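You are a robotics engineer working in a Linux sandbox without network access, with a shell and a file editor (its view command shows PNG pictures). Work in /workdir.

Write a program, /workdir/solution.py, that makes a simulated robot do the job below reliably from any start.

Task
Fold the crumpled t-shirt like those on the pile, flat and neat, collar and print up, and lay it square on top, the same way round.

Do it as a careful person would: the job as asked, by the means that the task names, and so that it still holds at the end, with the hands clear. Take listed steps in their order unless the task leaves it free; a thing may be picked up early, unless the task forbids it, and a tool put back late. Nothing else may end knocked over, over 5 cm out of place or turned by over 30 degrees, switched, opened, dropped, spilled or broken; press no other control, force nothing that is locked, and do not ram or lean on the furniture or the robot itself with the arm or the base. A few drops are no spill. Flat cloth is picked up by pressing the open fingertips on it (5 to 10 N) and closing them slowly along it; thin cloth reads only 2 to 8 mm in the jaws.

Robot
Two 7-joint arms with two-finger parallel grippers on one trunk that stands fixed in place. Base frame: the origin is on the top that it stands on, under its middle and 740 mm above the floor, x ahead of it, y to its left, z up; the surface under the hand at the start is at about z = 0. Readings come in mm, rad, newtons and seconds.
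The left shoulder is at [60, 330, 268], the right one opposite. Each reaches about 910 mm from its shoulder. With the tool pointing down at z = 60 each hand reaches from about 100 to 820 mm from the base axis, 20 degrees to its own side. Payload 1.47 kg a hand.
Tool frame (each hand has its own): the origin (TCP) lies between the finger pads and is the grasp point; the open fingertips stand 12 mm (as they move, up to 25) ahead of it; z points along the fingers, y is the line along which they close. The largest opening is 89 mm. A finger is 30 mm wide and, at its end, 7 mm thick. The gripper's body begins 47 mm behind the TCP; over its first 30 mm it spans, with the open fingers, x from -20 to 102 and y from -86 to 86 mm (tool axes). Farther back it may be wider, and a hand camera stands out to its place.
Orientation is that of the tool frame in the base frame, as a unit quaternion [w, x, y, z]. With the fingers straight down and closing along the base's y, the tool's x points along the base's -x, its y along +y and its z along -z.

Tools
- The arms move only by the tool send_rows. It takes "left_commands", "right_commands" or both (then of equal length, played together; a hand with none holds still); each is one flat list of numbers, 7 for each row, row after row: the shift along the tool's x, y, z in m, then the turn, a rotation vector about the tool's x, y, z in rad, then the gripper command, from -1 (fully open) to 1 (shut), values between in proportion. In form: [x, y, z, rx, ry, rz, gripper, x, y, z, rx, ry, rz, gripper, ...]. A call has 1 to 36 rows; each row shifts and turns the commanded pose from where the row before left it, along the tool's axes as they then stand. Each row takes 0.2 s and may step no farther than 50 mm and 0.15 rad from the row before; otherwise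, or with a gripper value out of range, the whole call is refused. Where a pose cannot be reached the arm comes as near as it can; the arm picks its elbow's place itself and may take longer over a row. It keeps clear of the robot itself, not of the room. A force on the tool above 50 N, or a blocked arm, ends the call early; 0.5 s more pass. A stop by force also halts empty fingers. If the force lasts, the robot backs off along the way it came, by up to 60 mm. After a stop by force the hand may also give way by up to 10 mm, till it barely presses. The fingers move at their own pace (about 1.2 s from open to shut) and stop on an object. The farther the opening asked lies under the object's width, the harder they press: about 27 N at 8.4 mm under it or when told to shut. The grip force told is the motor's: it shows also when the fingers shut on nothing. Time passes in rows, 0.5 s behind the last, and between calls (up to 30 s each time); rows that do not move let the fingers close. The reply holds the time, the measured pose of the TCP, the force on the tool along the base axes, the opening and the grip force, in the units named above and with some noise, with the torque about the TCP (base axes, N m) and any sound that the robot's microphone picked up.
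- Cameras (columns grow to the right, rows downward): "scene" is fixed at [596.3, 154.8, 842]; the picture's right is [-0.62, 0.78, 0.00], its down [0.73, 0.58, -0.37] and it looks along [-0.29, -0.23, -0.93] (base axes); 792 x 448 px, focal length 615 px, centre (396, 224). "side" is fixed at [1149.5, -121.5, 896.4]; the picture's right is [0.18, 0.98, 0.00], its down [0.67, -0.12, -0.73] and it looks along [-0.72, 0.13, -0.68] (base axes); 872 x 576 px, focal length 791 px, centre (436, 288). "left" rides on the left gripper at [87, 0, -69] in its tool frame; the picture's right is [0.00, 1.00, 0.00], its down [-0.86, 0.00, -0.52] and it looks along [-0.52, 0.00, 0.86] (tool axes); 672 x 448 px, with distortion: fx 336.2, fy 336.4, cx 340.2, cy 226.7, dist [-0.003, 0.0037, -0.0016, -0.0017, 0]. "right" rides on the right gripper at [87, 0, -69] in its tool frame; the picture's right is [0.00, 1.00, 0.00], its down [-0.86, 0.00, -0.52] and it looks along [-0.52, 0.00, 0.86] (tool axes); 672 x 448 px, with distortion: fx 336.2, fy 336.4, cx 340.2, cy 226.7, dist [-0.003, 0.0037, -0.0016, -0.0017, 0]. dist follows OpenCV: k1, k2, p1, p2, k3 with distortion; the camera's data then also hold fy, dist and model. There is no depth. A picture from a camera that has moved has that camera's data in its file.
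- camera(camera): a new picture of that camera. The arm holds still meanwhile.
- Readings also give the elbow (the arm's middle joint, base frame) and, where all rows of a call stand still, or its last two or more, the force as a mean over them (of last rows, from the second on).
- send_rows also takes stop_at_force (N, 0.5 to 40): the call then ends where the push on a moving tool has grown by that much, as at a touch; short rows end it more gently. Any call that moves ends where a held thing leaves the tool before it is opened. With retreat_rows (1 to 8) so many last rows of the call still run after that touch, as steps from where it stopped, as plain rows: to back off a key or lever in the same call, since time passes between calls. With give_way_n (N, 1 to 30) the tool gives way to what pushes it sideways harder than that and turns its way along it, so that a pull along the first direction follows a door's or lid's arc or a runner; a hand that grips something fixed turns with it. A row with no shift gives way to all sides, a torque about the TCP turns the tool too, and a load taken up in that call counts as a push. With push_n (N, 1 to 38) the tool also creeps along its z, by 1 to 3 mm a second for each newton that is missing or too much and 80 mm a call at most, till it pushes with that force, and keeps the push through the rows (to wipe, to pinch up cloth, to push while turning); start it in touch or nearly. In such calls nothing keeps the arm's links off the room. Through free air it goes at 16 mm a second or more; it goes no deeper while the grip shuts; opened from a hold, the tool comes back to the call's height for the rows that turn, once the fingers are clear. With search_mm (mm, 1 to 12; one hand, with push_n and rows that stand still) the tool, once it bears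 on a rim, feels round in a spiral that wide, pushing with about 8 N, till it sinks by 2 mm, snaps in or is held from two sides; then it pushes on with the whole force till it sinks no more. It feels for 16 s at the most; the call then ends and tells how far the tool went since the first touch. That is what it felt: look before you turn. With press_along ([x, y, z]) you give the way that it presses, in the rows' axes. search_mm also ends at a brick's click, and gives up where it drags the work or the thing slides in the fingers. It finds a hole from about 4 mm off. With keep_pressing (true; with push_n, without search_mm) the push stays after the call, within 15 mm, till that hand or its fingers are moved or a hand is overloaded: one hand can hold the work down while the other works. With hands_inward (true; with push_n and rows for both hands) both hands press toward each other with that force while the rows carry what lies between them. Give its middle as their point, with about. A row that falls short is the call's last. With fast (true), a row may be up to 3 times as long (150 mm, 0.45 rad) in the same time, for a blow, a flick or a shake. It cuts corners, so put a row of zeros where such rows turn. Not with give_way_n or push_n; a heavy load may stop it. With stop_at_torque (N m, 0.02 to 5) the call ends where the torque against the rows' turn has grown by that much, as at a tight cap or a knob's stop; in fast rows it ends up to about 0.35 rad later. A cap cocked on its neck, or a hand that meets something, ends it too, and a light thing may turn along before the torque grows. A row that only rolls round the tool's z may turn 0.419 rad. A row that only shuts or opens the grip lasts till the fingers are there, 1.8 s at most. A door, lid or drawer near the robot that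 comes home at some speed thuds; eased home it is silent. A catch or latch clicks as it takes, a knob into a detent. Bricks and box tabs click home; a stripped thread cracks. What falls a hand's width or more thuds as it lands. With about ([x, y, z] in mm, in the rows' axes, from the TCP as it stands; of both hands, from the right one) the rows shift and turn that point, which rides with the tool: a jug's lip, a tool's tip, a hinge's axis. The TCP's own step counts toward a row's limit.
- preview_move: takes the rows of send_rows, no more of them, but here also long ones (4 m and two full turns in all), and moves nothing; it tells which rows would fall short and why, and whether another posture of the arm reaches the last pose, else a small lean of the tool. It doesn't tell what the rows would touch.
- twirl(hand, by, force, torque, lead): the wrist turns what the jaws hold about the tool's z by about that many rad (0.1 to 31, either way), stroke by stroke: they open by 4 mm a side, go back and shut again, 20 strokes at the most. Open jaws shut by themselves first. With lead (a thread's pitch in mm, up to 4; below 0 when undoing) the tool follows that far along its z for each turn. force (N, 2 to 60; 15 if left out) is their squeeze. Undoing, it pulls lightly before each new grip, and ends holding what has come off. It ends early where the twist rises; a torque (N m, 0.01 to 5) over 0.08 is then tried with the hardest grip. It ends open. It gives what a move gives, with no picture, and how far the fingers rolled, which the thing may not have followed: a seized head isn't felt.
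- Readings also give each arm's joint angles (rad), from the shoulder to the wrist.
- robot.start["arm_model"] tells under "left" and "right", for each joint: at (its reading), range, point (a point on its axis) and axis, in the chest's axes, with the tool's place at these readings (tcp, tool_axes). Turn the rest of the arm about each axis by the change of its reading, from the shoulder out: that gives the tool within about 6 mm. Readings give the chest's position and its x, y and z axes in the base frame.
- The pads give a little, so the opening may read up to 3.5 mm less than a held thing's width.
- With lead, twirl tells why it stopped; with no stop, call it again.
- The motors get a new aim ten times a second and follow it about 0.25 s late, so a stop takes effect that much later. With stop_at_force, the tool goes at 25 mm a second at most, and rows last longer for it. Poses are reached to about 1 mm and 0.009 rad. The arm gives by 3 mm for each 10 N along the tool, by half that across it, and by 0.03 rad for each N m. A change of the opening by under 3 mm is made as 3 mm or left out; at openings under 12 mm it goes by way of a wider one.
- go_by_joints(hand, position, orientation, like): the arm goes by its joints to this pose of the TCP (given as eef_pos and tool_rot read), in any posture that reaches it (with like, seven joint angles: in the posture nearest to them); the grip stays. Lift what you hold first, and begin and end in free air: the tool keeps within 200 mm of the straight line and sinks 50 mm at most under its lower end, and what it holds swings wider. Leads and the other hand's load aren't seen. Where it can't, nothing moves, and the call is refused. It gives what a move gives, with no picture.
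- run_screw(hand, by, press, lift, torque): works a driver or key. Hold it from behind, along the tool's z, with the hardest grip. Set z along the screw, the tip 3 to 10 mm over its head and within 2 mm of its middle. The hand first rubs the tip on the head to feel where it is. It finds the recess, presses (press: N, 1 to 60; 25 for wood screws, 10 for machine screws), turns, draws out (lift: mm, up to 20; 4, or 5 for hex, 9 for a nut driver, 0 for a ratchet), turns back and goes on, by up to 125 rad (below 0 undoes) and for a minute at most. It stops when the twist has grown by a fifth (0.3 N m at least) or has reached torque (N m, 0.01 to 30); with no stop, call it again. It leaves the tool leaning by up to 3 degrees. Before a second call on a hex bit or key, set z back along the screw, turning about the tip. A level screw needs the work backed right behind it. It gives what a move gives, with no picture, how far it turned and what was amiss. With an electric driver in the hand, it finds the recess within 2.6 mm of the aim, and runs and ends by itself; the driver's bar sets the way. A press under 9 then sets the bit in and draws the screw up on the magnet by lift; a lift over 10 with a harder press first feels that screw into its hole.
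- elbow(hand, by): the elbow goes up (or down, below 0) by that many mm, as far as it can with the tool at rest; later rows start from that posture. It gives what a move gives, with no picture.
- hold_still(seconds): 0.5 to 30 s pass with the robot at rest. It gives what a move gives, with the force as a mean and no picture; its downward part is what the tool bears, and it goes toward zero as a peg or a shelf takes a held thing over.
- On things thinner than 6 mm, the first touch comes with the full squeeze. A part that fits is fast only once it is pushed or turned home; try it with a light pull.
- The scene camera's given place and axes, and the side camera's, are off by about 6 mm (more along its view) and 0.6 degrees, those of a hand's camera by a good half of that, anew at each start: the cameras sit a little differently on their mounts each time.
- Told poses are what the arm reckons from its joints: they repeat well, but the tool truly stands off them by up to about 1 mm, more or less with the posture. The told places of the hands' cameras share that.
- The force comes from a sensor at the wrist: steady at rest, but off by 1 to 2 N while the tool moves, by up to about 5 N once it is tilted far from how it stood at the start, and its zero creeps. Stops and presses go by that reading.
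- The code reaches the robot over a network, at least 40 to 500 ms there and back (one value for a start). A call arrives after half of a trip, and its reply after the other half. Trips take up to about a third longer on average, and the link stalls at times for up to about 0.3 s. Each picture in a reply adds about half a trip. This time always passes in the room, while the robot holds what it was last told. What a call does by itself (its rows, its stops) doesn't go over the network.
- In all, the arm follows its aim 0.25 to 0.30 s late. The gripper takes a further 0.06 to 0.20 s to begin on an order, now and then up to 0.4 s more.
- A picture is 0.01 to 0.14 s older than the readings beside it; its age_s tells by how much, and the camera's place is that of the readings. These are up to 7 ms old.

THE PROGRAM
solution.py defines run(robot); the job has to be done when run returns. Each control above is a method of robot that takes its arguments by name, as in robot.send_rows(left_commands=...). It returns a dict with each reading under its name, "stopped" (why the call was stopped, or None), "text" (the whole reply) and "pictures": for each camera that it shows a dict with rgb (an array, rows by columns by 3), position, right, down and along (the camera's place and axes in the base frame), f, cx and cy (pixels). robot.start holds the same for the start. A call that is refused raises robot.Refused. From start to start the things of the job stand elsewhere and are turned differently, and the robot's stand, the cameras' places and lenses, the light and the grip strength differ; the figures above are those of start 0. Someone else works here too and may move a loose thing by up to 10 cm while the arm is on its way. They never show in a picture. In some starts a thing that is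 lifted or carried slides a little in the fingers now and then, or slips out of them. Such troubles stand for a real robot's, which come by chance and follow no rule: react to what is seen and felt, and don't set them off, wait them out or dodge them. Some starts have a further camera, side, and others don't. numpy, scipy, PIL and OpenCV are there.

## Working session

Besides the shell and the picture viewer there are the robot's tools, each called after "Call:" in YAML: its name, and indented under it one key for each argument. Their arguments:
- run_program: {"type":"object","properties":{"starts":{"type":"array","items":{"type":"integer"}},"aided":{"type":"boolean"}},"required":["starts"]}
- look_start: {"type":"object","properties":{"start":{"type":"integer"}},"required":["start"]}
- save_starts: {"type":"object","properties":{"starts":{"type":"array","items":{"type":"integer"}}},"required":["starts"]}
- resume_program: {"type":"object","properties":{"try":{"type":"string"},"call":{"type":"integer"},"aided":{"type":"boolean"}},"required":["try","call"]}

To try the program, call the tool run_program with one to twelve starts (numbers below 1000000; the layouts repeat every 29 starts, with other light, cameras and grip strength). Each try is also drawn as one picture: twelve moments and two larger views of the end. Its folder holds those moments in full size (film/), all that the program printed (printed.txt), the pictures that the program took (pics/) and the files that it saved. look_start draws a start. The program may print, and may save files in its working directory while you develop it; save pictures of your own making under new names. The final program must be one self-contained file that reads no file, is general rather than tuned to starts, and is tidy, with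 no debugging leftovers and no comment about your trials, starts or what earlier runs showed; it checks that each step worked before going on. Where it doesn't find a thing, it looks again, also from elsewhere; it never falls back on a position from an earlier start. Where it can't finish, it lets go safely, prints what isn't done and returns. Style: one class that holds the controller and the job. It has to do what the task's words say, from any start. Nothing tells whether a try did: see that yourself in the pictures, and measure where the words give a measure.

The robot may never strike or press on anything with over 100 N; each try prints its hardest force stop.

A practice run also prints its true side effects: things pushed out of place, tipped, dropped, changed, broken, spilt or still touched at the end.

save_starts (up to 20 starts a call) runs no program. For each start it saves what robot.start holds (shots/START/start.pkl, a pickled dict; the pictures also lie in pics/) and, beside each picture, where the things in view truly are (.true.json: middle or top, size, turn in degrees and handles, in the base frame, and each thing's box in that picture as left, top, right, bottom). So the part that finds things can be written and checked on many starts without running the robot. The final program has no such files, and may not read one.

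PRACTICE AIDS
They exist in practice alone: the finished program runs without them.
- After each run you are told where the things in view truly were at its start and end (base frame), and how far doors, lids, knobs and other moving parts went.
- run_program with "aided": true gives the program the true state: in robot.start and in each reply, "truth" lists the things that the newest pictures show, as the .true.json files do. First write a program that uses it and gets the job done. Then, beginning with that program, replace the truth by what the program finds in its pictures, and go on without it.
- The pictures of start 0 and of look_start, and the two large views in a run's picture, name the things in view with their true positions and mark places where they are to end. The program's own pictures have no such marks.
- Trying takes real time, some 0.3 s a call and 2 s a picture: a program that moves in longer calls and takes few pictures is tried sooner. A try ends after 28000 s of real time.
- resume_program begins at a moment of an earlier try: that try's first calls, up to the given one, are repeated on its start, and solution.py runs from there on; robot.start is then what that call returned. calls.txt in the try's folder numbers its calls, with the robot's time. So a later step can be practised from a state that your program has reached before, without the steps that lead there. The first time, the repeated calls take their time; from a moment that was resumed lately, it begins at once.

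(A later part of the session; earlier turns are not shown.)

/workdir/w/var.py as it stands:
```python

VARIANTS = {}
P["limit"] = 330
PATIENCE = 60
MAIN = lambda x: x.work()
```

```bash
cd /workdir/w; wc -l main.py dev.py var.py; cat main.py
```

```text
  921 main.py
  137 dev.py
    5 var.py
 1063 total
"""Fold the crumpled t-shirt and lay it on the pile.

The shirt is opened by its lowest tips, laid out by its hem, halved, tucked to the pile's width and carried over.
Each of these is a pinch with both hands, a taut hang and a drape.

Places in the plane are complex numbers x + iy in mm. A frame is (origin, unit direction); a shirt's frame starts on
the orange line of its print and points to the collar. A hand's state is [x, y, z, heading, lean x, lean y]: where
its fingertips are, and how it is rolled and tilted, in degrees.
"""
import cv2
import numpy as np
from scipy import ndimage
from scipy.spatial.transform import Rotation

HANDS = ("left", "right")
UP = np.array([0.0, 0.0, 1.0])
TIP = 24.0              # fingertips ahead of the TCP
OPEN = 89.0             # widest opening
PATIENCE = 900.0        # seconds after which no new attempt is begun

# The shirt in its own frame.
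COLLAR, SHOULDER, FOLD, HEM = 225.0, 187.0, -135.0, -460.0
SIDE, SLEEVE = 238.0, 365.0
HEM_SPAN, SIDE_SPAN, SLEEVE_SPAN = 485.0, 590.0, 715.0      # the most that a taut hold there measures
CREASE = 143.0          # from the middle to where a side is turned under

# The pile in the frame of its top shirt.
PILE_MIDDLE, PILE_LENGTH, PILE_WIDTH, PILE_TOP = 40.0, 360.0, 280.0, 40.0

P = dict(inset=26, run=110, halve_w=42, halve_pull=3.5, tuck_w=62, tuck_pull=4.5, tuck_in=22, turn_z=255, stack_w=64, stack_in=35, stack_end=24,
         stack_f=8, stack_ridge="along", stack_pull=1.03, stack_drag=15, back=28, sweep=25, low=8, tuck_f=8)


def unit(angle):
    return np.exp(1j * np.radians(angle))


def azimuth(place):
    return np.degrees(np.angle(place))


def wrap(angle):
    return (angle + 180.0) % 360.0 - 180.0


def norm(vector):
    return np.linalg.norm(vector, axis=-1)


def flat(point):
    point = np.asarray(point, float)
    return point[..., 0] + 1j * point[..., 1]


def solid(place, z):
    return np.stack(np.broadcast_arrays(np.real(place), np.imag(place), z), -1)


def stance(place, z, heading, lean=0j):
    return np.stack(np.broadcast_arrays(np.real(place), np.imag(place), z, heading, np.real(lean), np.imag(lean)), -1)


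def patch(x0, x1, y0, y1, step):
    """A grid of places."""
    return np.arange(x0, x1 + 1e-6, step)[:, None] + 1j * np.arange(y0, y1 + 1e-6, step)


def world(frame, local):
    return frame[0] + frame[1] * local


def local(frame, place):
    return (place - frame[0]) / frame[1]


def excess(amount):
    """A cost that is nil below zero and grows ever faster above."""
    return np.maximum(amount, 0) ** 2 / 40


def other(hand):
    return HANDS[hand == "left"]


class ShirtFolder:
    """The controller and the job. A step that doesn't work raises RuntimeError."""

    def __init__(self, robot):
        self.robot = robot
        self.now = robot.start
        self.grip = dict.fromkeys(HANDS, OPEN)
        chest = np.array(robot.start["chest axes"], float).T
        models = robot.start["arm_model"]
        self.shoulder = {h: chest @ models[h]["point"][0] + robot.start["chest position"] for h in HANDS}
        self.sense = {h: np.sign(models[h]["axis"][0][2]) for h in HANDS}
        self.white, self.views = {}, []
        self.pile = None        # frame of the pile's top shirt
        self.brink = None       # frame on the table's far edge, pointing outward
        self.shirt = None       # frame in which the shirt was last laid

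    def call(self, name, **arguments):
        try:
            reply = getattr(self.robot, name)(**arguments)
        except self.robot.Refused as refusal:
            raise RuntimeError(f"{name} was refused: {refusal}") from None
        if "left_eef_pos" in reply:
            self.now = reply
        return reply

    # ------------------------------------------------------------------ the arms' geometry

    def axes(self, hand):
        w, x, y, z = self.now[hand + "_tool_rot"]
        return Rotation.from_quat([x, y, z, w])

    def tip(self, hand):
        return np.array(self.now[hand + "_eef_pos"], float) + self.axes(hand).apply(TIP * UP)

    def width(self, hand):
        return self.now[hand + "_width"]

    def holds(self, hand):
        return self.grip[hand] == 0 and self.width(hand) > 0.8

    def bearing(self, hand, place):
        return azimuth(place - flat(self.shoulder[hand]))

    def state(self, hand):
        axes, tip = self.axes(hand), self.tip(hand)
        z = axes.apply(UP)
        lean = unit(azimuth(flat(z))) * np.degrees(np.arccos(np.clip(-z[2], -1, 1)))
        heading = azimuth(flat((self.tilt(lean).inv() * axes).apply([1, 0, 0])))
        bearing = self.bearing(hand, flat(tip))
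        return stance(flat(tip), tip[2], bearing + wrap(heading - bearing), lean)

    @staticmethod
    def tilt(lean):
        return Rotation.from_rotvec(solid(-1j * lean, 0), degrees=True)

    def poses(self, states):
        """The TCP's positions and rotations."""
        roll = Rotation.from_euler("zx", np.c_[-states[:, 3], np.full(len(states), 180)], degrees=True)
        axes = self.tilt(flat(states[:, 4:])) * roll
        return states[:, :3] - axes.apply(TIP * UP), axes

    def wrist(self, hand, states):
        """Where the wrist joint and the flange are."""
        lean = flat(states[..., 4:]) * np.pi / 180
        z = solid(lean * np.sinc(abs(lean) / np.pi), -np.cos(abs(lean)))
        flange = states[..., :3] - (247 + TIP) * z
        offset = np.cross(z, solid(unit(self.bearing(hand, flat(states[..., :3] - 100 * z)) + 90), 0))
        return flange - 76 * offset / np.maximum(norm(offset), 1e-6)[..., None], flange

    def strain(self, hand, states):
        """By how many mm the wrist is outside the shell in which the arm moves freely."""
        d = self.wrist(hand, states)[0] - self.shoulder[hand]
        return (np.maximum(norm(d) - 612, 0) + np.maximum(205 - norm(d), 0)
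                + np.maximum(np.minimum(150 - abs(flat(d)), 260 - d[..., 2]), 0))

    def reachable(self, hand, states):
        """The states with as much lean added, away from the shoulder or toward it, as the reach asks."""
        states = np.array(states, float, ndmin=2)
        extra = np.arange(-35.0, 120.0)
        options = states[:, None] + stance(0j, 0, 0, extra * unit(self.bearing(hand, flat(states)))[:, None])
        return options[np.arange(len(states)), np.argmin(self.strain(hand, options) + 0.25 * abs(extra), 1)]

    def body(self, hand, states, elbow=None):
        """Centres and radii of spheres that cover the arm; the last four are the gripper."""
        tcp, axes = self.poses(states)
        wrist, flange = self.wrist(hand, states)
        shoulder = np.broadcast_to(self.shoulder[hand], wrist.shape)
        if elbow is None:
            d = wrist - shoulder
            reach = np.minimum(norm(d), 648)
            bend = np.arccos(np.clip((298 ** 2 + reach ** 2 - 351 ** 2) / (2 * 298 * reach), -1, 1))
            pitch = np.arctan2(d[:, 2], abs(flat(d))) + bend
            elbow = shoulder + 298 * solid(unit(azimuth(flat(d))) * np.cos(pitch), np.sin(pitch))
        links = ((shoulder * [1, 1, 0.1], shoulder, 4, 66), (shoulder, elbow, 5, 68), (elbow, wrist, 6, 58),
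                 (flange, flange + (tcp - flange) * 0.7, 4, 46))
        spheres = [(a + (b - a) * t, radius) for a, b, count, radius in links for t in np.linspace(0, 1, count)]
        spheres += [(tcp + axes.apply(point), 31) for point in ((0, 45, -55), (0, -45, -55), (82, 0, -72), (0, 0, 0))]
        return np.stack([centre for centre, _ in spheres], 1), np.array([radius for _, radius in spheres])

    def clearance(self, left, right):
        """The gap between the arms, and between them and the mast, for each pair of states."""
        (a, ra), (b, rb) = self.body("left", left), self.body("right", right)
        gap = (norm(a[:, :, None] - b[:, None]) - ra[:, None] - rb).min((1, 2))
        for centres, radii in ((a, ra), (b, rb)):
            gap = np.minimum(gap, (abs(flat(centres)) - radii - np.where(centres[..., 2] < 130, 55, 25)).min(1))
        return gap

    def depth(self, states, opening):
        """How far the lowest part of a tilted gripper lies under the middle of its fingertips."""
        parts = [(x, y * side, z) for side in (1, -1) for x, y, z in (
            (15, opening / 2 + 7, 0), (-15, opening / 2 + 7, 0), (102, 25, -71), (-20, 50 + 0.4 * opening, -71),
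            (20, 50 + 0.4 * opening, -71), (-46, 0, -150))]
        return -(self.poses(states)[1].as_matrix()[:, 2] @ np.transpose(parts)).min(1)

    # ------------------------------------------------------------------ motion

    def tracks(self, paths, step):
        """Cut the hands' paths through their way points into rows that they run together."""
        last = {h: self.state(h) for h in paths}
        tracks = {h: [] for h in paths}
        for k in range(max(map(len, paths.values()))):
            dense, effort = {}, 1e-6
            for h, path in paths.items():
                goal = np.array(path[min(k, len(path) - 1)], float)
                bearing = self.bearing(h, flat(goal))
                goal[3] = bearing + wrap(goal[3] - bearing)
                dense[h] = self.reachable(h, np.linspace(last[h], goal, 41))
                dense[h][0] = tracks[h][-1][-1] if k else last[h]
                last[h] = goal
                tcp, axes = self.poses(dense[h])
                turns = (axes[:-1].inv() * axes[1:]).magnitude()
                effort = np.maximum(effort, np.maximum(norm(np.diff(tcp, axis=0)) / step, turns / 0.14))
            effort = np.r_[0, np.cumsum(effort)]
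            marks = np.linspace(0, effort[-1], int(np.ceil(effort[-1])) + 1)[1:]
            for h in paths:
                tracks[h].append(np.stack([np.interp(marks, effort, column) for column in dense[h].T], 1))
        return {h: np.vstack(parts) for h, parts in tracks.items()}

    def rows(self, hand, track):
        here, turned, rows = np.array(self.now[hand + "_eef_pos"], float), self.axes(hand), []
        tcp, axes = self.poses(track)
        for k in range(len(track)):
            shift, turn = turned.inv().apply(tcp[k] - here), (turned.inv() * axes[k]).as_rotvec()
            shift, turn = shift * min(1, 49.8 / (norm(shift) + 1e-9)), turn * min(1, 0.149 / (norm(turn) + 1e-9))
            rows += [*shift / 1000, *turn, 1 - 2 * self.grip[hand] / OPEN]
            here, turned = here + turned.apply(shift), turned * Rotation.from_rotvec(turn)
        return [float(value) for value in rows]

    def move(self, paths, step=47.0, rest=0, slack=15.0, **options):
        """Run the hands through their way points, skipping rows that fall short; they must end within slack mm."""
        tracks = {h: np.vstack([t] + [t[-1]] * rest) for h, t in self.tracks(paths, step).items()}
        for _ in range(10):
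            part = {h: track[:35] for h, track in tracks.items()}
            reply = self.call("send_rows", **{h + "_commands": self.rows(h, t) for h, t in part.items()}, **options)
            for h in HANDS:
                if self.grip[h] == 0 and not self.holds(h):
                    raise RuntimeError(f"the cloth left the {h} hand")
            if reply["stopped"]:
                if "stop_at_force" in options:
                    return
                raise RuntimeError("a move was stopped: " + reply["stopped"])
            misses = np.max([norm((t - self.state(h)) * [1, 1, 1, 2, 2, 2]) for h, t in part.items()], 0)
            done = len(misses) if misses[-1] < 10 else np.argmin(misses) + 2
            if done >= len(next(iter(tracks.values()))):
                break
            tracks = {h: track[done:] for h, track in tracks.items()}
        if max(norm(self.tip(h) - track[-1, :3]) for h, track in tracks.items()) > slack:
            raise RuntimeError("a hand fell short of its goal")

    def fingers(self, hands, openings, **options):
        """Set the fingers to one opening after the other, with the hands at rest."""
        rows = [float(value) for opening in openings for value in (0, 0, 0, 0, 0, 0, 1 - 2 * opening / OPEN)]
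        self.grip.update(dict.fromkeys(hands, openings[-1]))
        self.call("send_rows", **{h + "_commands": rows for h in hands}, **options)

    def unwind(self, hand):
        """Go by the joints to a lookout in front of the shoulder, with the elbow up and the wrist unwound."""
        goal = self.upright(hand, flat(self.shoulder[hand]) + 345 * unit(-17 if hand == "left" else 17), 520, 36)
        tcp, axes = self.poses(goal[None])
        like = np.array([np.radians(goal[3]) * self.sense[hand], 0, 0, 1.7, 0, 1, 0])
        self.call("go_by_joints", hand=hand, position=tcp[0].tolist(),
                  orientation=np.roll(axes.as_quat()[0], 1).tolist(), like=like.tolist())

    def wound(self, hand):
        joints = self.now[hand + "_joint angles"]
        return abs(joints[2]) > 1.1 or abs(joints[4]) > 1.5

    def upright(self, hand, place, z, lean=0.0):
        """The state with the wrist unwound and the fingers tilted away from the shoulder."""
        bearing = self.bearing(hand, place)
        return stance(place, z, bearing, lean * unit(bearing))

    def berth(self, hand):
        """Where a hand waits."""
        return flat(self.shoulder[hand]) + 330 * unit(15 if hand == "left" else -15)

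    def pair(self):
        """The middle between the hands, the azimuth from the right to the left one and their distance."""
        left, right = flat(self.tip("left")), flat(self.tip("right"))
        return (left + right) / 2, 90 + wrap(azimuth(left - right) - 90), abs(left - right)

    def carry(self, ways, **options):
        """Move both hands as one, through (middle, azimuth, distance, z, lean); the last two may be given per hand."""
        last = [*self.pair(), np.array([self.tip(h)[2] for h in HANDS]), ways[0][4]]
        twist = {h: self.state(h)[3] - last[1] for h in HANDS}
        paths = {h: [] for h in HANDS}
        for way in ways:
            count = int(abs(way[1] - last[1]) // 18) + 1
            for t in np.linspace(0, 1, count + 1)[1:]:
                middle, angle, span, heights, leans = (a + (b - a) * t for a, b in zip(last, way))
                for h, side, z, lean in np.broadcast(HANDS, (0.5, -0.5), heights, leans):
                    place = middle + unit(angle) * span * side
                    bearing = self.bearing(h, place)
                    paths[h].append(stance(place, z, bearing + np.clip(angle + twist[h] - bearing, -155, 155), lean))
            last = way
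        self.move(paths, **options)

    # ------------------------------------------------------------------ pinching

    def stances(self, hand, place, floor, ridge, goal, turn):
        """Costs and states for pinching up a ridge of this azimuth, which is then turned and brought to the goal."""
        heading, skew, lean = (grid.ravel() for grid in np.meshgrid(
            [ridge, ridge + 180], [0, -20, 20, -40, 40], [-15, -8, 0, 10, 20, 30, 38, 45, 52]))
< truncated lines 313-660 >
...rest=3, slack=60)
        self.move({holder: way[1:]}, slack=60)
        self.look(world(frame, 120), [free], 370)
        place, ridge = self.corner(self.outline(world(frame, 100), 330), -frame[1])
        self.pinch({free: place}, ridge)

    def spread(self):
        """Raise both holds, draw them apart and tell how far they go."""
        self.move({h: [self.state(h) * [1, 1, 0, 1, 0, 0] + stance(0j, max(self.tip(h)[2], 180), 0),
                       self.upright(h, 420 + side, 560)] for h, side in zip(HANDS, (205j, -205j))}, slack=60)
        return self.stretch(730, 3.0)

    def trail(self, span, holder, zone):
        """Drape the lowest part of the hanging shirt, let go with one hand and look at that part.

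        zone: local places that have to lie on the free table, with the holder on their imaginary side. Tells the
        frame, whose real axis is the way that the hands went, and the direction to the holder's side."""
        free, top = other(holder), 590 if span < SIDE_SPAN else 530
        path = [(-top, top), (-270, 270)]
        sites = []
        for side in (1j, -1j):
            holds, spots = {holder: side * span / 2, free: -side * span / 2}, [z.real + side * z.imag for z in zone]
            then = [{holder: 0.3 * span * side - 230, free: spots[0]}]
            if len(zone) > 4:
                then = [{holder: spots[0], free: spots[-1]}]
            sites.append((*self.plan([(spot, 1) for spot in spots], self.moments(holds, 1, path), then), holds, side))
        _, frame, holds, side = min(sites, key=lambda site: site[0])
        self.drape(frame, holds, 1, path, span - 12)
        ends = {h: world(frame, 0.3 * span * np.sign(place.imag) * 1j - 220) for h, place in holds.items()}
        ends = {h: end - self.brink[1] * max(local(self.brink, end).real + 120, 0) for h, end in ends.items()}
        self.move({h: [stance(end, 110, self.state(h)[3])] for h, end in ends.items()}, slack=80)
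        self.release([free], opening=60)
        self.look(world(frame, side * np.mean(np.imag(zone)) - 400), [free])
        return frame, side * frame[1]

    def take_corners(self, corners, **options):
        """Pinch two corners, with whichever hands reach them more easily."""
        order = min((corners, corners[::-1]), key=lambda pair: self.effort({h: c[0] for h, c in zip(HANDS, pair)}, 0))
        self.pinch(*({h: corner[k] for h, corner in zip(HANDS, order)} for k in (0, 1)))

    def open_out(self):
        """Go from tip to tip until the hands hold the two corners of the hem, and tell their span.

        The span tells what is held. Below a diagonal hangs a sleeve. Below both sleeves hangs the hem. Below a
        side hangs, under each hand, the fellow of the corner that it holds."""
        holder = next((h for h in HANDS if self.holds(h)), None)
        hang = 750 if holder else 560
        free = holder or self.take_heap()
        holder = other(free)
        self.take_lowest(free, hang)
        self.fingers([free], [70])
        self.take_lowest(holder, 750)
        longest = HEM_SPAN - 15
        for _ in range(4):
            span = self.spread()
            if span < longest:
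                return span
            if span < SIDE_SPAN:
                zone = [line + 1j * (span / 2 - aside) for line in (-440, -350) for aside in (10, 110)]
            elif span < SLEEVE_SPAN:
                zone = [-490 + 230j, -490 + 80j, -400 + 110j, -400 - 110j, -490 - 80j, -490 - 230j]
            else:
                zone = [line + aside for line in (-450, -350) for aside in (130j, -130j)]
            frame, side = self.trail(span, holder, zone)
            points = self.outline(world(frame, -420), 400)
            tip = self.corner(points, -frame[1])
            corners = [self.corner(points, way - frame[1]) for way in (side, -side)]
            hem = corners[0][0] - corners[1][0]
            outward = -1j * hem / abs(hem) * (side / frame[1]).imag
            longest = HEM_SPAN + 15
            if (span < SLEEVE_SPAN and 375 < abs(hem) < 465 and abs(azimuth(hem / side)) < 15
                    and ((corners[0][0] - points) / outward).real.max() < 45):
                self.release([holder], opening=60)
                self.take_corners(corners)
            elif span < SIDE_SPAN:
                self.pinch({free: corners[0][0]}, corners[0][1])
            else:
                self.pinch({free: tip[0]}, tip[1])
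                longest = HEM_SPAN - 15
        raise RuntimeError("the corners of the hem are not found")

    def change_hands(self):
        """Set the corners of the hem down one behind the other, and take each with the other hand."""
        path = [(-250, 690), (-230, 270), (-30, 70)]
        cloth = [(line + side, weight) for line, weight in ((0, 1), (-60, 0.3)) for side in (170j, -170j)] + [(-250, 0.03)]
        sites = []
        for side in (170j, -170j):
            holds = {"left": side, "right": -side}
            sites.append((*self.plan(cloth, self.moments(holds, 1, path + [(0, 20)]), [{"left": -side, "right": side}]), holds))
        _, frame, holds = min(sites, key=lambda site: site[0])
        self.drape(frame, holds, 1, path, 340, floor=0)
        self.release(HANDS, -frame[1])
        self.look(frame[0])
        points = self.outline(frame[0], 330)
        corners = {}
        for h in HANDS:
            near = points[abs(points - world(frame, holds[other(h)])) < 110]
            if len(near) < 100:
                raise RuntimeError("a corner of the hem is not in sight")
            corners[h] = self.corner(near, frame[1] * unit(azimuth(170 + holds[other(h)])))
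        self.pinch(*({h: corner[k] for h, corner in corners.items()} for k in (0, 1)))

    def share(self, frame, ends):
        """Give two local places to the hands, whichever way is easier."""
        return min((dict(zip(HANDS, order)) for order in (ends, ends[::-1])),
                   key=lambda holds: self.effort({h: world(frame, place) for h, place in holds.items()}, 0))

    def lay_out(self):
        """Lay the shirt out from its hem with the print up; the hem's end is let down in pleats."""
        span = self.open_out()
        hang, end = COLLAR - HEM - 25, FOLD - 50 - P["run"]
        path = [(end - COLLAR - 35, hang + 35), (end - 10, hang - 200), (end - FOLD + 85, FOLD - 50 - HEM - 25)]
        holds = {"left": end + 215j, "right": end - 215j}
        cloth = [(place, weight) for side in (1j, -1j) for place, weight in (
            (SHOULDER + 150 * side, 0.02), (50 + 280 * side, 0.02), (20 + 90 * side, 0.3), (FOLD + 80 * side, 0.5),
            (FOLD + SIDE * side, 1), (end + SIDE * side, 0.3))]
        _, frame = self.plan(cloth, self.moments(holds, -1, path + [(0, 30)]), [{"left": FOLD + 220j, "right": FOLD - 220j}])
        for changed in (False, True):
            self.drape(frame, holds, -1, path, span - 10, gaze=35)
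            self.view()
            prints = [found for found in self.prints(frame[0], 130, 6) if abs(found[0] - self.pile[0]) > 60]
            if prints or changed:
                break
            self.change_hands()
            span = self.spread()
        if not prints or abs(azimuth(prints[0][1] / frame[1])) > 25:
            raise RuntimeError("the shirt doesn't come to lie with its print up")
        self.carry([(world(frame, end), self.pair()[1], span - 20, 32, 0j)], slack=60)
        self.release(HANDS, opening=50)
        self.shirt = frame

    def find_shirt(self, z):
        """Look for the print where the shirt was laid, and from elsewhere if it isn't there."""
        for aside in (0, -120):
            self.look(world(self.shirt, 20) + aside)
            self.find_pile(self.pile[0], 130)
            frames = [frame for frame in self.prints(self.shirt[0], 160, z) if abs(frame[0] - self.pile[0]) > 150]
            if frames:
                return frames[0]
        raise RuntimeError("the print is not in sight")

    @staticmethod
    def crease_ends(side):
        return [FOLD + 18 + CREASE * side, SHOULDER - P["tuck_in"] + CREASE * side]

    def halve(self):
        """Pinch both side seams at the fold, and drape the shirt with the hem half under the chest."""
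        frame = self.find_shirt(6)
        frame = frame[0], unit(azimuth(frame[1] + self.shirt[1]))
        widths = [self.edge(frame, FOLD, side, SIDE, band=14) for side in (1j, -1j)]
        if not 400 < sum(widths) < 520:
            raise RuntimeError("the shirt doesn't lie flat")
        ends = self.share(frame, [FOLD + side * (width - 18) for side, width in zip((1j, -1j), widths)])
        lip = P["halve_w"] / 2
        holds = {h: FOLD + lip + 220j * np.sign(place.imag) for h, place in ends.items()}
        path = self.drape_path(COLLAR - FOLD - lip, 30)
        cloth = [(place, weight) for side in (1j, -1j) for place, weight in (
            (SHOULDER + CREASE * side, 0.3), (40 + CREASE * side, 0.3), (FOLD + CREASE * side, 1), (FOLD + SIDE * side, 0.2),
            (50 + 300 * side, 0.02), (COLLAR, 0.1), (40, 0.5), (FOLD, 0.5))]
        creases = [dict(zip(HANDS, self.crease_ends(side)[::order])) for side in (1j, -1j) for order in (1, -1)]
        _, site = self.plan(cloth, self.moments(holds, -1, path + [(0, 20)]), creases)
        self.pinch({h: world(frame, place) for h, place in ends.items()}, azimuth(frame[1]) + 90,
                   {h: world(site, place) for h, place in holds.items()}, opening=P["halve_w"])
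        self.hoist(200)
        self.drape(site, holds, -1, path, self.stretch(510, P["halve_pull"]) - 5, floor=0)
        self.release(HANDS, -site[1])
        self.shirt = site

    def squared(self, frame, reach, height):
        """The print's frame squared with the fold edge, and where that edge lies in it."""
        distance, turn, _ = self.border(frame, 0j, -1, -FOLD, np.linspace(-reach, reach, 9), height=height)
        if abs(azimuth(turn)) > 12 or abs(distance + FOLD) > 35:
            raise RuntimeError("the fold doesn't lie square under the print")
        return (frame[0], frame[1] * turn), -distance

    @staticmethod
    def fold_ends(fold, right, left):
        """Where the hands take the folded shirt, whose sides lie so far to the right and the left of the print."""
        end = fold + P["stack_end"]
        return {"left": end - 1j * (right - P["stack_in"]), "right": end + 1j * (left - P["stack_in"])}

    def tuck(self):
        """Hang the halved shirt from one crease, lay the far side down first and the rest back over it."""
        frame, fold = self.squared(self.find_shirt(10), 170, 10)
        lip = P["tuck_w"] / 2 - 3
        hang, turn_z = SLEEVE + CREASE - lip, P["turn_z"]
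        far = lip - 2 * CREASE + 8
        path = [(far + hang - turn_z + 25, hang + 35), (far + 60, turn_z + 95), (far - 25, turn_z + 20), (far, turn_z),
                (far + 45, turn_z - 35), (-35, 70)]
        cloth = [(end + side * 150, 1) for end in (FOLD, 40, COLLAR) for side in (1j, 0, -1j)]
        then = [self.fold_ends(FOLD, PILE_WIDTH / 2, PILE_WIDTH / 2)]
        sites = []
        for side in (1j, -1j):
            shoulder = self.edge(frame, CREASE * side, 1, SHOULDER, height=10)
            ends = [fold + 18 + CREASE * side, min(shoulder, SHOULDER + 10) - P["tuck_in"] + CREASE * side]
            for order in (1, -1):
                places = dict(zip(HANDS, world(frame, np.array(ends[::order]))))
                holds = {h: end - side * (lip + 4) for h, end in zip(HANDS, ends[::order])}
                cost, site = self.plan(cloth, self.moments(holds, side, path + [(0, 20)]), then)
                cost += 2 * self.effort(places, 0) + sum(excess(self.trespass(place) + 40) for place in places.values())
                sites.append((cost, site, side, places, holds))
        _, site, side, places, holds = min(sites, key=lambda option: option[0])
        self.pinch(places, azimuth(frame[1]), {h: world(site, place) for h, place in holds.items()},
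                   opening=P["tuck_w"], force=P["tuck_f"], thickness=12)
        self.hoist(200, -frame[1] * side * 70)
        span = self.stretch(abs(places["left"] - places["right"]) * 1.1, P["tuck_pull"]) - 4
        self.drape(site, holds, side, path, span, floor=8, step=30)
        self.release(HANDS, site[1] * side)
        self.shirt = site

    def stack(self):
        """Carry the folded shirt by its fold edge and drape it on the pile."""
        frame, fold = self.squared(self.find_shirt(18), 90, 16)
        left, right = (self.border(frame, 0j, side, CREASE, np.linspace(-80, 120, 6) * -side.imag, height=16)[0] for side in (1j, -1j))
        collar = max(self.edge(frame, 72 * side, 1, COLLAR, band=4, height=10) for side in (1j, -1j))
        self.size = (fold, collar, left, right)
        self.look(world(self.pile, PILE_MIDDLE), ["left"])
        if not self.find_pile(self.pile[0], 160):
            self.survey()
        site = world(self.pile, PILE_MIDDLE - complex(fold + collar, left - right) / 2), self.pile[1]
        holds = self.fold_ends(fold, right, left)
        goals = {h: world(site, place) for h, place in holds.items()}
        ridge = dict.fromkeys(HANDS, azimuth(frame[1]) + (90 if P["stack_ridge"] == "along" else 0))
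        if P["stack_ridge"] == "natural":
            ridge = {h: self.bearing(h, goals[h]) + azimuth(frame[1] / site[1]) for h in HANDS}
        self.pinch({h: world(frame, place) for h, place in holds.items()}, ridge, goals,
                   opening=P["stack_w"], force=P["stack_f"], thickness=22)
        self.hoist(200, frame[1] * 100)
        path = self.drape_path(collar - fold - P["stack_end"], P["stack_drag"], PILE_TOP)
        self.drape(site, holds, -1, path, abs(holds["left"] - holds["right"]) * P["stack_pull"], floor=PILE_TOP + 8, step=30)
        self.release(HANDS, -site[1])
        self.shirt = site

    def inspect(self):
        self.look(world(self.pile, PILE_MIDDLE))

    def let_go(self):
        """Lower what is held onto the table and open the hands."""
        hands = [h for h in HANDS if self.holds(h)]
        self.grip.update({h: OPEN for h in HANDS if h not in hands})

    def work(self):
        self.survey()
        while self.now["clock"] < PATIENCE:
            try:
                for step in (self.lay_out, self.halve, self.tuck, self.stack, self.inspect):
                    step()
                return
            except RuntimeError as trouble:
                print("Starting over:", trouble)
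                self.recover()

    def recover(self):
        held = [h for h in HANDS if self.holds(h)][:1]
        free = [h for h in HANDS if h not in held]
        self.grip.update(dict.fromkeys(free, OPEN))
        self.fingers(free, [OPEN])
        self.move({h: [self.state(h) + stance(0j, max(200 - self.tip(h)[2], 0), 0)] for h in HANDS}, slack=200)
        for h in HANDS:
            if self.wound(h):
                self.unwind(h)
        if not held:
            self.look(400 + 0j)


def run(robot):
    ShirtFolder(robot).work()
```

```bash
cd /workdir/w; sed -n 308,500p main.py
```

```text
        bearing = self.bearing(hand, place)
        heading = bearing + wrap(heading + skew - bearing)
        states = stance(place, floor, heading, lean * unit(heading))
        roll = np.maximum(abs(heading - bearing), abs(heading + turn - self.bearing(hand, goal)))
        cost = 1.2 * abs(skew) + abs(lean) + 3 * self.strain(hand, states) + 0.1 * roll + 4 * np.maximum(roll - 150, 0)
        arrival = self.reachable(hand, stance(goal, PILE_TOP, heading + turn))
        return cost + np.maximum(self.depth(arrival, 34) - 20, 0), states

    def pinch(self, places, ridge, goals=None, opening=42.0, force=7.0, thickness=6.0):
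        """Press the open fingertips on the cloth at these places and close them along it."""
        goals = goals or places
        turn = 0.0
        if len(places) == 2:
            turn = np.diff([wrap(azimuth(p["left"] - p["right"]) - 90) for p in (places, goals)])[0]
        costs, states = {}, {}
        for h in HANDS:
            costs[h], states[h] = np.zeros(1), self.state(h)[None]
            if h in places:
                floor = PILE_TOP * (self.on_pile(places[h]) > -25)
                cost, options = self.stances(h, places[h], floor, ridge[h] if isinstance(ridge, dict) else ridge, goals[h], turn)
                if len(places) == 2:
                    cost -= 15 * (unit(options[:, 3]) / unit(azimuth(places[h] - places[other(h)]))).real
                best = np.argsort(cost)[:24]
                costs[h], states[h] = cost[best], options[best]
        i, j = np.indices((len(costs["left"]), len(costs["right"]))).reshape(2, -1)
        gap = self.clearance(states["left"][i], states["right"][j])
        k = np.argmin(costs["left"][i] + costs["right"][j] + 0.3 * np.maximum(90 - gap, 0) + 5 * np.maximum(25 - gap, 0))
        todo = {h: states[h][index[k]] for h, index in zip(HANDS, (i, j)) if h in places}
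        for attempt in range(3):
            wide = min(opening + 14 * attempt, OPEN)
            self.grip.update(dict.fromkeys(todo, wide))
            self.move({h: [state + stance(0j, thickness + self.depth(state[None], wide)[0] + rise, 0) for rise in (65, 10)]
                       for h, state in todo.items()})
            closing = [wide] * 5 + list(np.linspace(wide, 12, 4)[1:]) + [0]
            if len(todo) == 2 and all(norm(state[4:]) < 12 for state in todo.values()):
                self.fingers(todo, closing, push_n=force + attempt)
            else:
                for h in todo:
                    self.fingers([h], closing, push_n=force + attempt, press_along=self.axes(h).inv().apply(-UP).tolist())
            todo = {h: state for h, state in todo.items() if not self.holds(h)}
            if not todo:
                return
        raise RuntimeError("a pinch stays empty")

    def release(self, hands, way=0j, opening=34.0):
        """Let go, brush the pinched ridge over along way, and rise."""
        self.fingers(hands, [opening])
        self.move({h: [self.state(h) + stance(way * P["sweep"] * t, z, 0) for t, z in ((1, 2), (1.2, 90))] for h in hands}, slack=80)

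    def stretch(self, limit, pull):
        """Draw the hands apart until the cloth between them is taut."""
        middle, angle, _ = self.pair()
        self.carry([(middle, angle, limit, self.tip("left")[2], 0j)], step=25, stop_at_force=pull, slack=80)
        return self.pair()[2]

    # ------------------------------------------------------------------ seeing

    @staticmethod
    def project(picture, points):
        """Columns, rows and depths of points in a picture."""
        d = points - np.asarray(picture["position"])
        depth = np.maximum(d @ np.asarray(picture["along"]), 1e-3)
        x, y = (np.clip(d @ np.asarray(picture[axis]) / depth, -3, 3) for axis in ("right", "down"))
        k1, k2, p1, p2, k3 = picture.get("dist", (0,) * 5)
        r2 = np.minimum(x * x + y * y, 4)
        s = 1 + k1 * r2 + k2 * r2 ** 2 + k3 * r2 ** 3
        x, y = x * s + 2 * p1 * x * y + p2 * (r2 + 2 * x * x), y * s + p1 * (r2 + 2 * y * y) + 2 * p2 * x * y
        return x * picture["f"] + picture["cx"], y * picture.get("fy", picture["f"]) + picture["cy"], depth

    def study(self, hand, picture):
        """Add layers to a hand's picture: which pixels are not hidden by the robot, and which are cloth."""
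        rgb = cv2.GaussianBlur(picture["rgb"].astype(np.float32), (0, 0), 0.7)
        grey = rgb.mean(2)
        rgb /= self.white.setdefault(hand, np.median(rgb[grey >= 0.75 * np.percentile(grey, 98)], 0))
        red, blue = rgb[..., 0], rgb[..., 2]
        hidden = ((rgb.max(2) < 0.42) & (blue < 1.35 * red + 0.02)).astype(np.uint8)
        hidden[:int(0.58 * len(rgb))] = 0
        hidden = cv2.dilate(cv2.morphologyEx(hidden, cv2.MORPH_OPEN, np.ones((5, 5))), np.ones((11, 11)))
        cloth = ndimage.binary_fill_holes(ndimage.binary_opening(blue > 1.45 * red + 0.02, np.ones((2, 2))))
        robot = np.zeros_like(hidden)
        for h in HANDS:
            centres, radii = self.body(h, self.state(h)[None], np.array([self.now[h + "_elbow"]], float))
            count = len(radii) - 8 * (h == hand)
            for u, v, depth, radius in zip(*self.project(picture, centres[0, :count]), radii):
                if depth > 1.2 * radius:
                    cv2.circle(robot, (int(u), int(v)), int(1.3 * radius * picture["f"] / depth), 1, -1)
        clear = (hidden == 0) & (cloth | (robot == 0))
        layers = dict(clear=clear, cloth=2.0 * cloth - 1, orange=(red - blue > 0.12) & cloth, pale=red)
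        return dict(picture, **{name: layer.astype(np.float32) for name, layer in layers.items()})

    def view(self, hands=HANDS):
        self.views = [self.study(h, self.call("camera", camera=h)["pictures"][h]) for h in hands]

    def look(self, place, hands=HANDS, z=435.0):
        """Aim the cameras of free hands at a place and take pictures."""
        back = np.arange(100.0, 460.0, 30.0)
        states = {h: np.tile(self.state(h), (len(back), 1)) for h in HANDS}
        for h in hands:
            aim = place + (150j if h == "left" else -150j) * (len(hands) - 1) - flat(self.shoulder[h])
            out = np.clip(abs(aim) - back, 260, 620)
            lean = 31 + np.degrees(np.arctan2(abs(aim) - 100 - out, z + 125))
            states[h] = self.reachable(h, self.upright(h, flat(self.shoulder[h]) + out * unit(azimuth(aim)), z, lean))
            self.grip[h] = OPEN
        k = np.argmax(np.minimum(self.clearance(states["left"], states["right"]), 70))
        self.move({h: [states[h][k]] for h in hands}, rest=1, slack=200)
        for h in hands:
            if self.wound(h) or norm(self.tip(h) - states[h][k, :3]) > 40:
                self.unwind(h)
                self.move({h: [states[h][k]]}, rest=1, slack=200)
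        self.view(hands)

    def sample(self, view, layer, places, z):
        u, v, _ = self.project(view, solid(places, z))
        return ndimage.map_coordinates(view[layer], [v, u], order=1)

    def shade(self, layer, places, z):
        """A layer's value at these places, as a mean over the pictures that show them."""
        weights = [self.sample(view, "clear", places, z) for view in self.views]
        total = sum(w * self.sample(view, layer, places, z) for w, view in zip(weights, self.views))
        return total / np.maximum(sum(weights), 0.5)

    def cloth(self, places, height=6.0, floor=0.0, pile=False):
        """1 where cloth of this height lies, -1 where none does, and 0 where the pictures don't tell.

        The pile has the shirt's colour, so unless pile is set, what is seen against it doesn't count."""
        total, weight = 0.0, 0.0
        for view in self.views:
            value = np.minimum(*(self.sample(view, "cloth", places, floor + z) for z in (0, height)))
            known = self.sample(view, "clear", places, floor + height / 2)
            if not pile:
                eye = view["position"]
                above = places + (flat(eye) - places) * PILE_TOP / eye[2]
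                known *= (np.maximum(self.on_pile(places), self.on_pile(above)) < -12) | (value < 0)
                known *= local(self.brink, places).real < 0
            total, weight = total + value * known, weight + known
        return total / np.maximum(weight, 0.5)

    def edge(self, frame, start, way, guess, band=8.0, **options):
        """How far the cloth reaches from a local place along a local way; where that is hidden, about the guess."""
        line = patch(0, guess + 170, -band, band, 2.0)
        total = np.cumsum(self.cloth(world(frame, start + way * line), **options).mean(1))
        before_gap = np.cumsum(np.maximum.accumulate(total) - total > 4) == 0
        level = line[before_gap & (total > total[before_gap].max() - 0.6), 0].real + 1
        return float(level.mean() if np.ptp(level) < 16 else np.clip(guess, level[0], level[-1]))

    def border(self, frame, start, way, guess, offsets, **options):
        """Fit a line to an edge: its distance from start, the turn that squares the frame with it, its roughness."""
        ends = [self.edge(frame, start + 1j * way * offset, way, guess, **options) for offset in offsets]
        slope, distance = np.polyfit(offsets, ends, 1)
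        return distance, unit(-np.degrees(np.arctan(slope))), np.abs(ends - distance - slope * np.array(offsets)).max()

    def outline(self, near, radius):
        """The places that the largest piece of cloth around here covers."""
        places = near + patch(-radius, radius, -radius, radius, 3.0)
        labels, count = ndimage.label(ndimage.binary_opening(self.cloth(places) > 0.3, np.ones((3, 3))))
        if not count:
            raise RuntimeError("the shirt is not in sight")
        return places[labels == 1 + np.argmax(np.bincount(labels.ravel())[1:])]

    @staticmethod
    def corner(points, way):
        """Where to pinch the piece of cloth that reaches farthest along way, and the azimuth from its tip inward."""
        reach = (points / way).real
        tip = points[reach > reach.max() - 7]
        tip = tip[np.argmin(abs(tip - tip.mean()))]
        inward = azimuth(points[abs(points - tip) < 45].mean() - tip)
        return tip + P["inset"] * unit(inward), inward

    def prints(self, near, radius, z):
        """The frames of the prints that are seen around a place, the nearest first."""
        places = near + patch(-radius - 110, radius + 110, -radius - 110, radius + 110, 2.5)
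        orange = self.shade("orange", places, z)
        labels, count = ndimage.label(ndimage.binary_dilation(orange > 0.3, iterations=5))
        frames = []
        for label in range(1, count + 1):
            points, weights = places[labels == label], orange[labels == label]
            centre = np.average(points, weights=weights)
            across = unit(azimuth(np.average((points - centre) ** 2, weights=weights)) / 2)
            ends = np.percentile(((points[weights > 0.3] - centre) / across).real, [1, 99])
            text = patch(18, 46, -60, 60, 4.0)
            sides = [self.shade("pale", centre + way * text, z).mean() for way in (1j * across, -1j * across)]
            if ends[1] - ends[0] > 125 and abs(sides[0] - sides[1]) > 0.08 and abs(centre - near) < radius:
                frames.append((centre + across * ends.mean(), 1j * across * np.sign(sides[0] - sides[1])))
        return sorted(frames, key=lambda frame: abs(frame[0] - near))

    def on_pile(self, places):
        """How far these places are inside the pile's outline."""
        inner = local(self.pile, places) - PILE_MIDDLE
        return np.minimum(PILE_LENGTH / 2 - abs(inner.real), PILE_WIDTH / 2 - abs(inner.imag))

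    def find_pile(self, near, radius):
        """Find the print that has the outline of a folded shirt around it. Tells whether there was one."""
        inner = PILE_MIDDLE + patch(-150, 130, -115, 115, 10.0)
```

```bash
cd /workdir/w; sed -n 500,668p main.py
```

```text
        inner = PILE_MIDDLE + patch(-150, 130, -115, 115, 10.0)
        outer = PILE_MIDDLE + np.r_[patch(-120, 120, -170, 170, 20.0)[:, [0, -1]].ravel(), patch(-210, -210, -120, 120, 20.0)[0]]
        for frame in self.prints(near, radius, PILE_TOP):
            inside, outside = (self.cloth(world(frame, part), 0, PILE_TOP, True) for part in (inner, outer))
            if (inside < -0.5).mean() < 0.03 and (inside > 0.5).mean() > 0.5 and (outside < -0.5).mean() > 0.25:
                self.pile = frame
                return True
        return False

    def find_brink(self):
        """The table's far edge: the sharpest step from pale to dark beyond the pile's fold edge."""
        line = patch(100, 480, -900, 900, 4.0)[:, ::6]
        best = []
        for way in -self.pile[1] * unit(np.arange(-30, 31)):
            places = self.pile[0] + way * line
            pale, clear = self.shade("pale", places, 0), self.shade("clear", places, 0) > 0.9
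            table = (self.cloth(places, pile=True) < 0) & clear
            step = np.clip(pale[:-4] - pale[4:], -0.2, 0.2) * table[:-4] * table[4:]
            score = ndimage.uniform_filter1d(step.sum(1), 3)
            best.append((score.max(), self.pile[0] + way * line[score.argmax() + 2, 0].real, way))
        score, *self.brink = max(best, key=lambda found: found[0])
        if score < 2:
            raise RuntimeError("the table's edge is not in sight")

    # ------------------------------------------------------------------ choosing where to work

    def trespass(self, places):
        """How far these places are off the free part of the table."""
        posts = [(0j, 45)] + [(flat(self.shoulder[h]), 63) for h in HANDS]
        depth = local(self.brink, places).real
        back = min(local(self.brink, post).real for post, _ in posts) - 60
        aside = np.minimum(abs(np.imag(places)) - 440, 400 - np.real(places))
        return np.max([self.on_pile(places), depth, back - depth, aside] + [r - abs(places - post) for post, r in posts], 0)

    def effort(self, places, z):
        """How awkward it is for the hands to be at these places; a hand that has none waits in its berth."""
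        cost, arms = 0.0, []
        for h in HANDS:
            base = flat(self.shoulder[h])
            place = np.asarray(places.get(h, self.berth(h)))
            arms.append(base + (place - base)[..., None] * np.linspace(0.3, 1, 5))
            if h in places:
                reach = abs(place - base)
                cost = cost + excess(reach - 690) + excess(235 + 0.08 * z - reach) + excess(150 - abs(arms[-1]).min(-1))
                cost = cost + 0.2 * (z < 200) * excess(local(self.brink, place).real + 60) + excess(100 + 0.12 * z - place.real)
                cost = cost + excess(np.minimum(abs(place.imag) - 420, 430 - place.real)) * (z < 200)
        return cost + excess(210 - abs(arms[0][..., None] - arms[1][..., None, :]).min((-1, -2)))

    def plan(self, cloth, moments, then):
        """The cost and the frame of the best site for a drape.

        cloth: (local place, weight) of what is to lie on the free table. moments: (hands' local places, z) on the
        way. then: the hands' local places for the next pinch, as alternatives."""
        def cost(frame):
            def at(places):
                return {h: world(frame, place) for h, place in places.items()}
            room = sum(weight * excess(self.trespass(world(frame, place)) + 35) for place, weight in cloth)
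            way = sum(self.effort(at(places), z) for places, z in moments) / len(moments)
            return room + 2 * way + np.min([self.effort(at(places), 0) for places in then], 0) + 0.02 * abs(frame[0] - here)

        here = self.pair()[0]
        origins, ways = patch(60, 780, -420, 420, 30.0), unit(np.arange(0, 360, 10))
        for _ in range(2):
            origins, ways = (grid.ravel() for grid in np.meshgrid(origins, ways))
            costs = cost((origins, ways))
            frame = origins[costs.argmin()], ways[costs.argmin()]
            origins, ways = frame[0] + patch(-30, 30, -30, 30, 6.0), frame[1] * unit(np.arange(-10, 11, 2))
        return costs.min(), frame

    @staticmethod
    def moments(holds, way, path):
        """The hands' local places and heights along a path of (offset along way from the holds, z)."""
        return [({h: place + way * offset for h, place in holds.items()}, z) for offset, z in path]

    @staticmethod
    def drape_path(hang, drag, floor=0.0):
        """The path on which hanging cloth of this length comes to lie straight behind the hands."""
        return [(-hang - drag - 10, floor + hang + 35), (30 - 0.6 * (hang + drag), floor + 0.6 * hang), (-35, floor + 70)]

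    # ------------------------------------------------------------------ draping

    def hoist(self, z, shift=0j):
        middle, angle, span = self.pair()
        self.carry([(middle + shift, angle, span, z, 0j)], slack=60)

    def landing(self, hand, place, floor, back):
        """The height and the lean with which a hand sets its hold down, pointing back along the cloth if it can."""
        leans = back * P["back"] * np.array([1, 0.5, 0])
        floor = max(floor, PILE_TOP * (self.on_pile(place) > -40))
        states = self.reachable(hand, stance(place, floor, self.state(hand)[3], leans))
        depths = self.depth(states, 34)
        k = np.argmin(3 * self.strain(hand, states) + depths - abs(leans))
        return floor + P["low"] + depths[k], leans[k]

    def drape(self, frame, holds, way, path, span, floor=None, step=40.0, gaze=0.0):
        """Bring the hanging shirt over the start of the path and run along it.

        With a floor, the holds are set down on it. With gaze, the hands end tilted so far back along the cloth."""
        middle, line = (holds["left"] + holds["right"]) / 2, holds["left"] - holds["right"]
        angle = 90 + wrap(azimuth(frame[1] * line) - 90)
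        ways = [(world(frame, middle + way * offset), angle, span, z, 0j) for offset, z in path]
        here, facing, _ = self.pair()
        self.carry([(here + (ways[0][0] - here) * 0.25, facing + (angle - facing) * 0.25, span, path[0][1], 0j), ways[0]], rest=2, slack=60)
        ways[-1] = (*ways[-1][:4], -frame[1] * way * gaze)
        if floor is not None:
            z, lean = map(np.array, zip(*(self.landing(h, world(frame, holds[h]), floor, -frame[1] * way) for h in HANDS)))
            ways[-1] = (*ways[-1][:2], (span + abs(line)) / 2, np.maximum(ways[-1][3], z + 20), lean)
            ways.append((world(frame, middle), angle, abs(line), z, lean))
        self.carry(ways[1:], step=step, slack=60)

    # ------------------------------------------------------------------ the job

    def survey(self):
        """Find the pile and the table's edge."""
        for h in HANDS:
            self.unwind(h)
        self.view()
        for elsewhere in (None, 450 + 400j, 650 + 100j, 500 - 350j):
            if elsewhere is not None:
                self.look(elsewhere, z=520)
            if self.find_pile(450 + 0j, 750):
                self.find_brink()
                return
        raise RuntimeError("the pile is not in sight")

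    def take_heap(self):
        """Take the shirt where it lies thickest, and tell with which hand."""
        places = patch(0, 900, -700, 700, 4.0)
        for elsewhere in (None, 420, 420 - 250j, 420 + 250j):
            if elsewhere is not None:
                self.look(elsewhere)
            inside = ndimage.distance_transform_edt(self.cloth(places, 40) > 0.3)
            if inside.max() > 10:
                break
        else:
            raise RuntimeError("the shirt is not in sight")
        place = places.flat[inside.argmax()]
        hand = "left" if self.effort({"left": place}, 0) < self.effort({"right": place}, 0) + 20 else "right"
        self.grip[hand] = 58
        self.move({hand: [self.upright(hand, place, z) for z in (180, 45)],
                   other(hand): [self.upright(other(hand), self.berth(other(hand)), 470, 31)]})
        self.fingers([hand], [0])
        if not self.holds(hand):
            self.pinch({hand: place}, self.bearing(hand, place), opening=58, thickness=25)
        return hand

    def take_lowest(self, holder, hang):
        """Let the shirt hang, trail its lowest tip on the table and pinch that with the other hand."""
        free = other(holder)
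        path = self.moments({holder: 0j}, 1, [(-30, hang + 50), (180, hang - 160), (400, hang - 400)])
        cloth = [(place + side, 1) for place in (-20, 80, 180) for side in (70j, -70j)] + [(300, 0.1)]
        _, frame = self.plan(cloth, path, [{holder: 400, free: 60}])
        here, waiting = self.state(holder), self.state(free)
        way = [self.upright(holder, world(frame, places[holder]), z) for places, z in path]
        self.move({holder: [stance(flat(here), max(here[2], z), here[3]) for z in (60, 380)] + way[:1],
                   free: [waiting + stance(0j, 60, 0), self.upright(free, self.berth(free), 470, 31)]}, rest=3, slack=60)
        self.move({holder: way[1:]}, slack=60)
        self.look(world(frame, 120), [free], 370)
        place, ridge = self.corner(self.outline(world(frame, 100), 330), -frame[1])
        self.pinch({free: place}, ridge)

    def spread(self):
        """Raise both holds, draw them apart and tell how far they go."""
        self.move({h: [self.state(h) * [1, 1, 0, 1, 0, 0] + stance(0j, max(self.tip(h)[2], 180), 0),
                       self.upright(h, 420 + side, 560)] for h, side in zip(HANDS, (205j, -205j))}, slack=60)
        return self.stretch(730, 3.0)

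    def trail(self, span, holder, zone):
        """Drape the lowest part of the hanging shirt, let go with one hand and look at that part.
```

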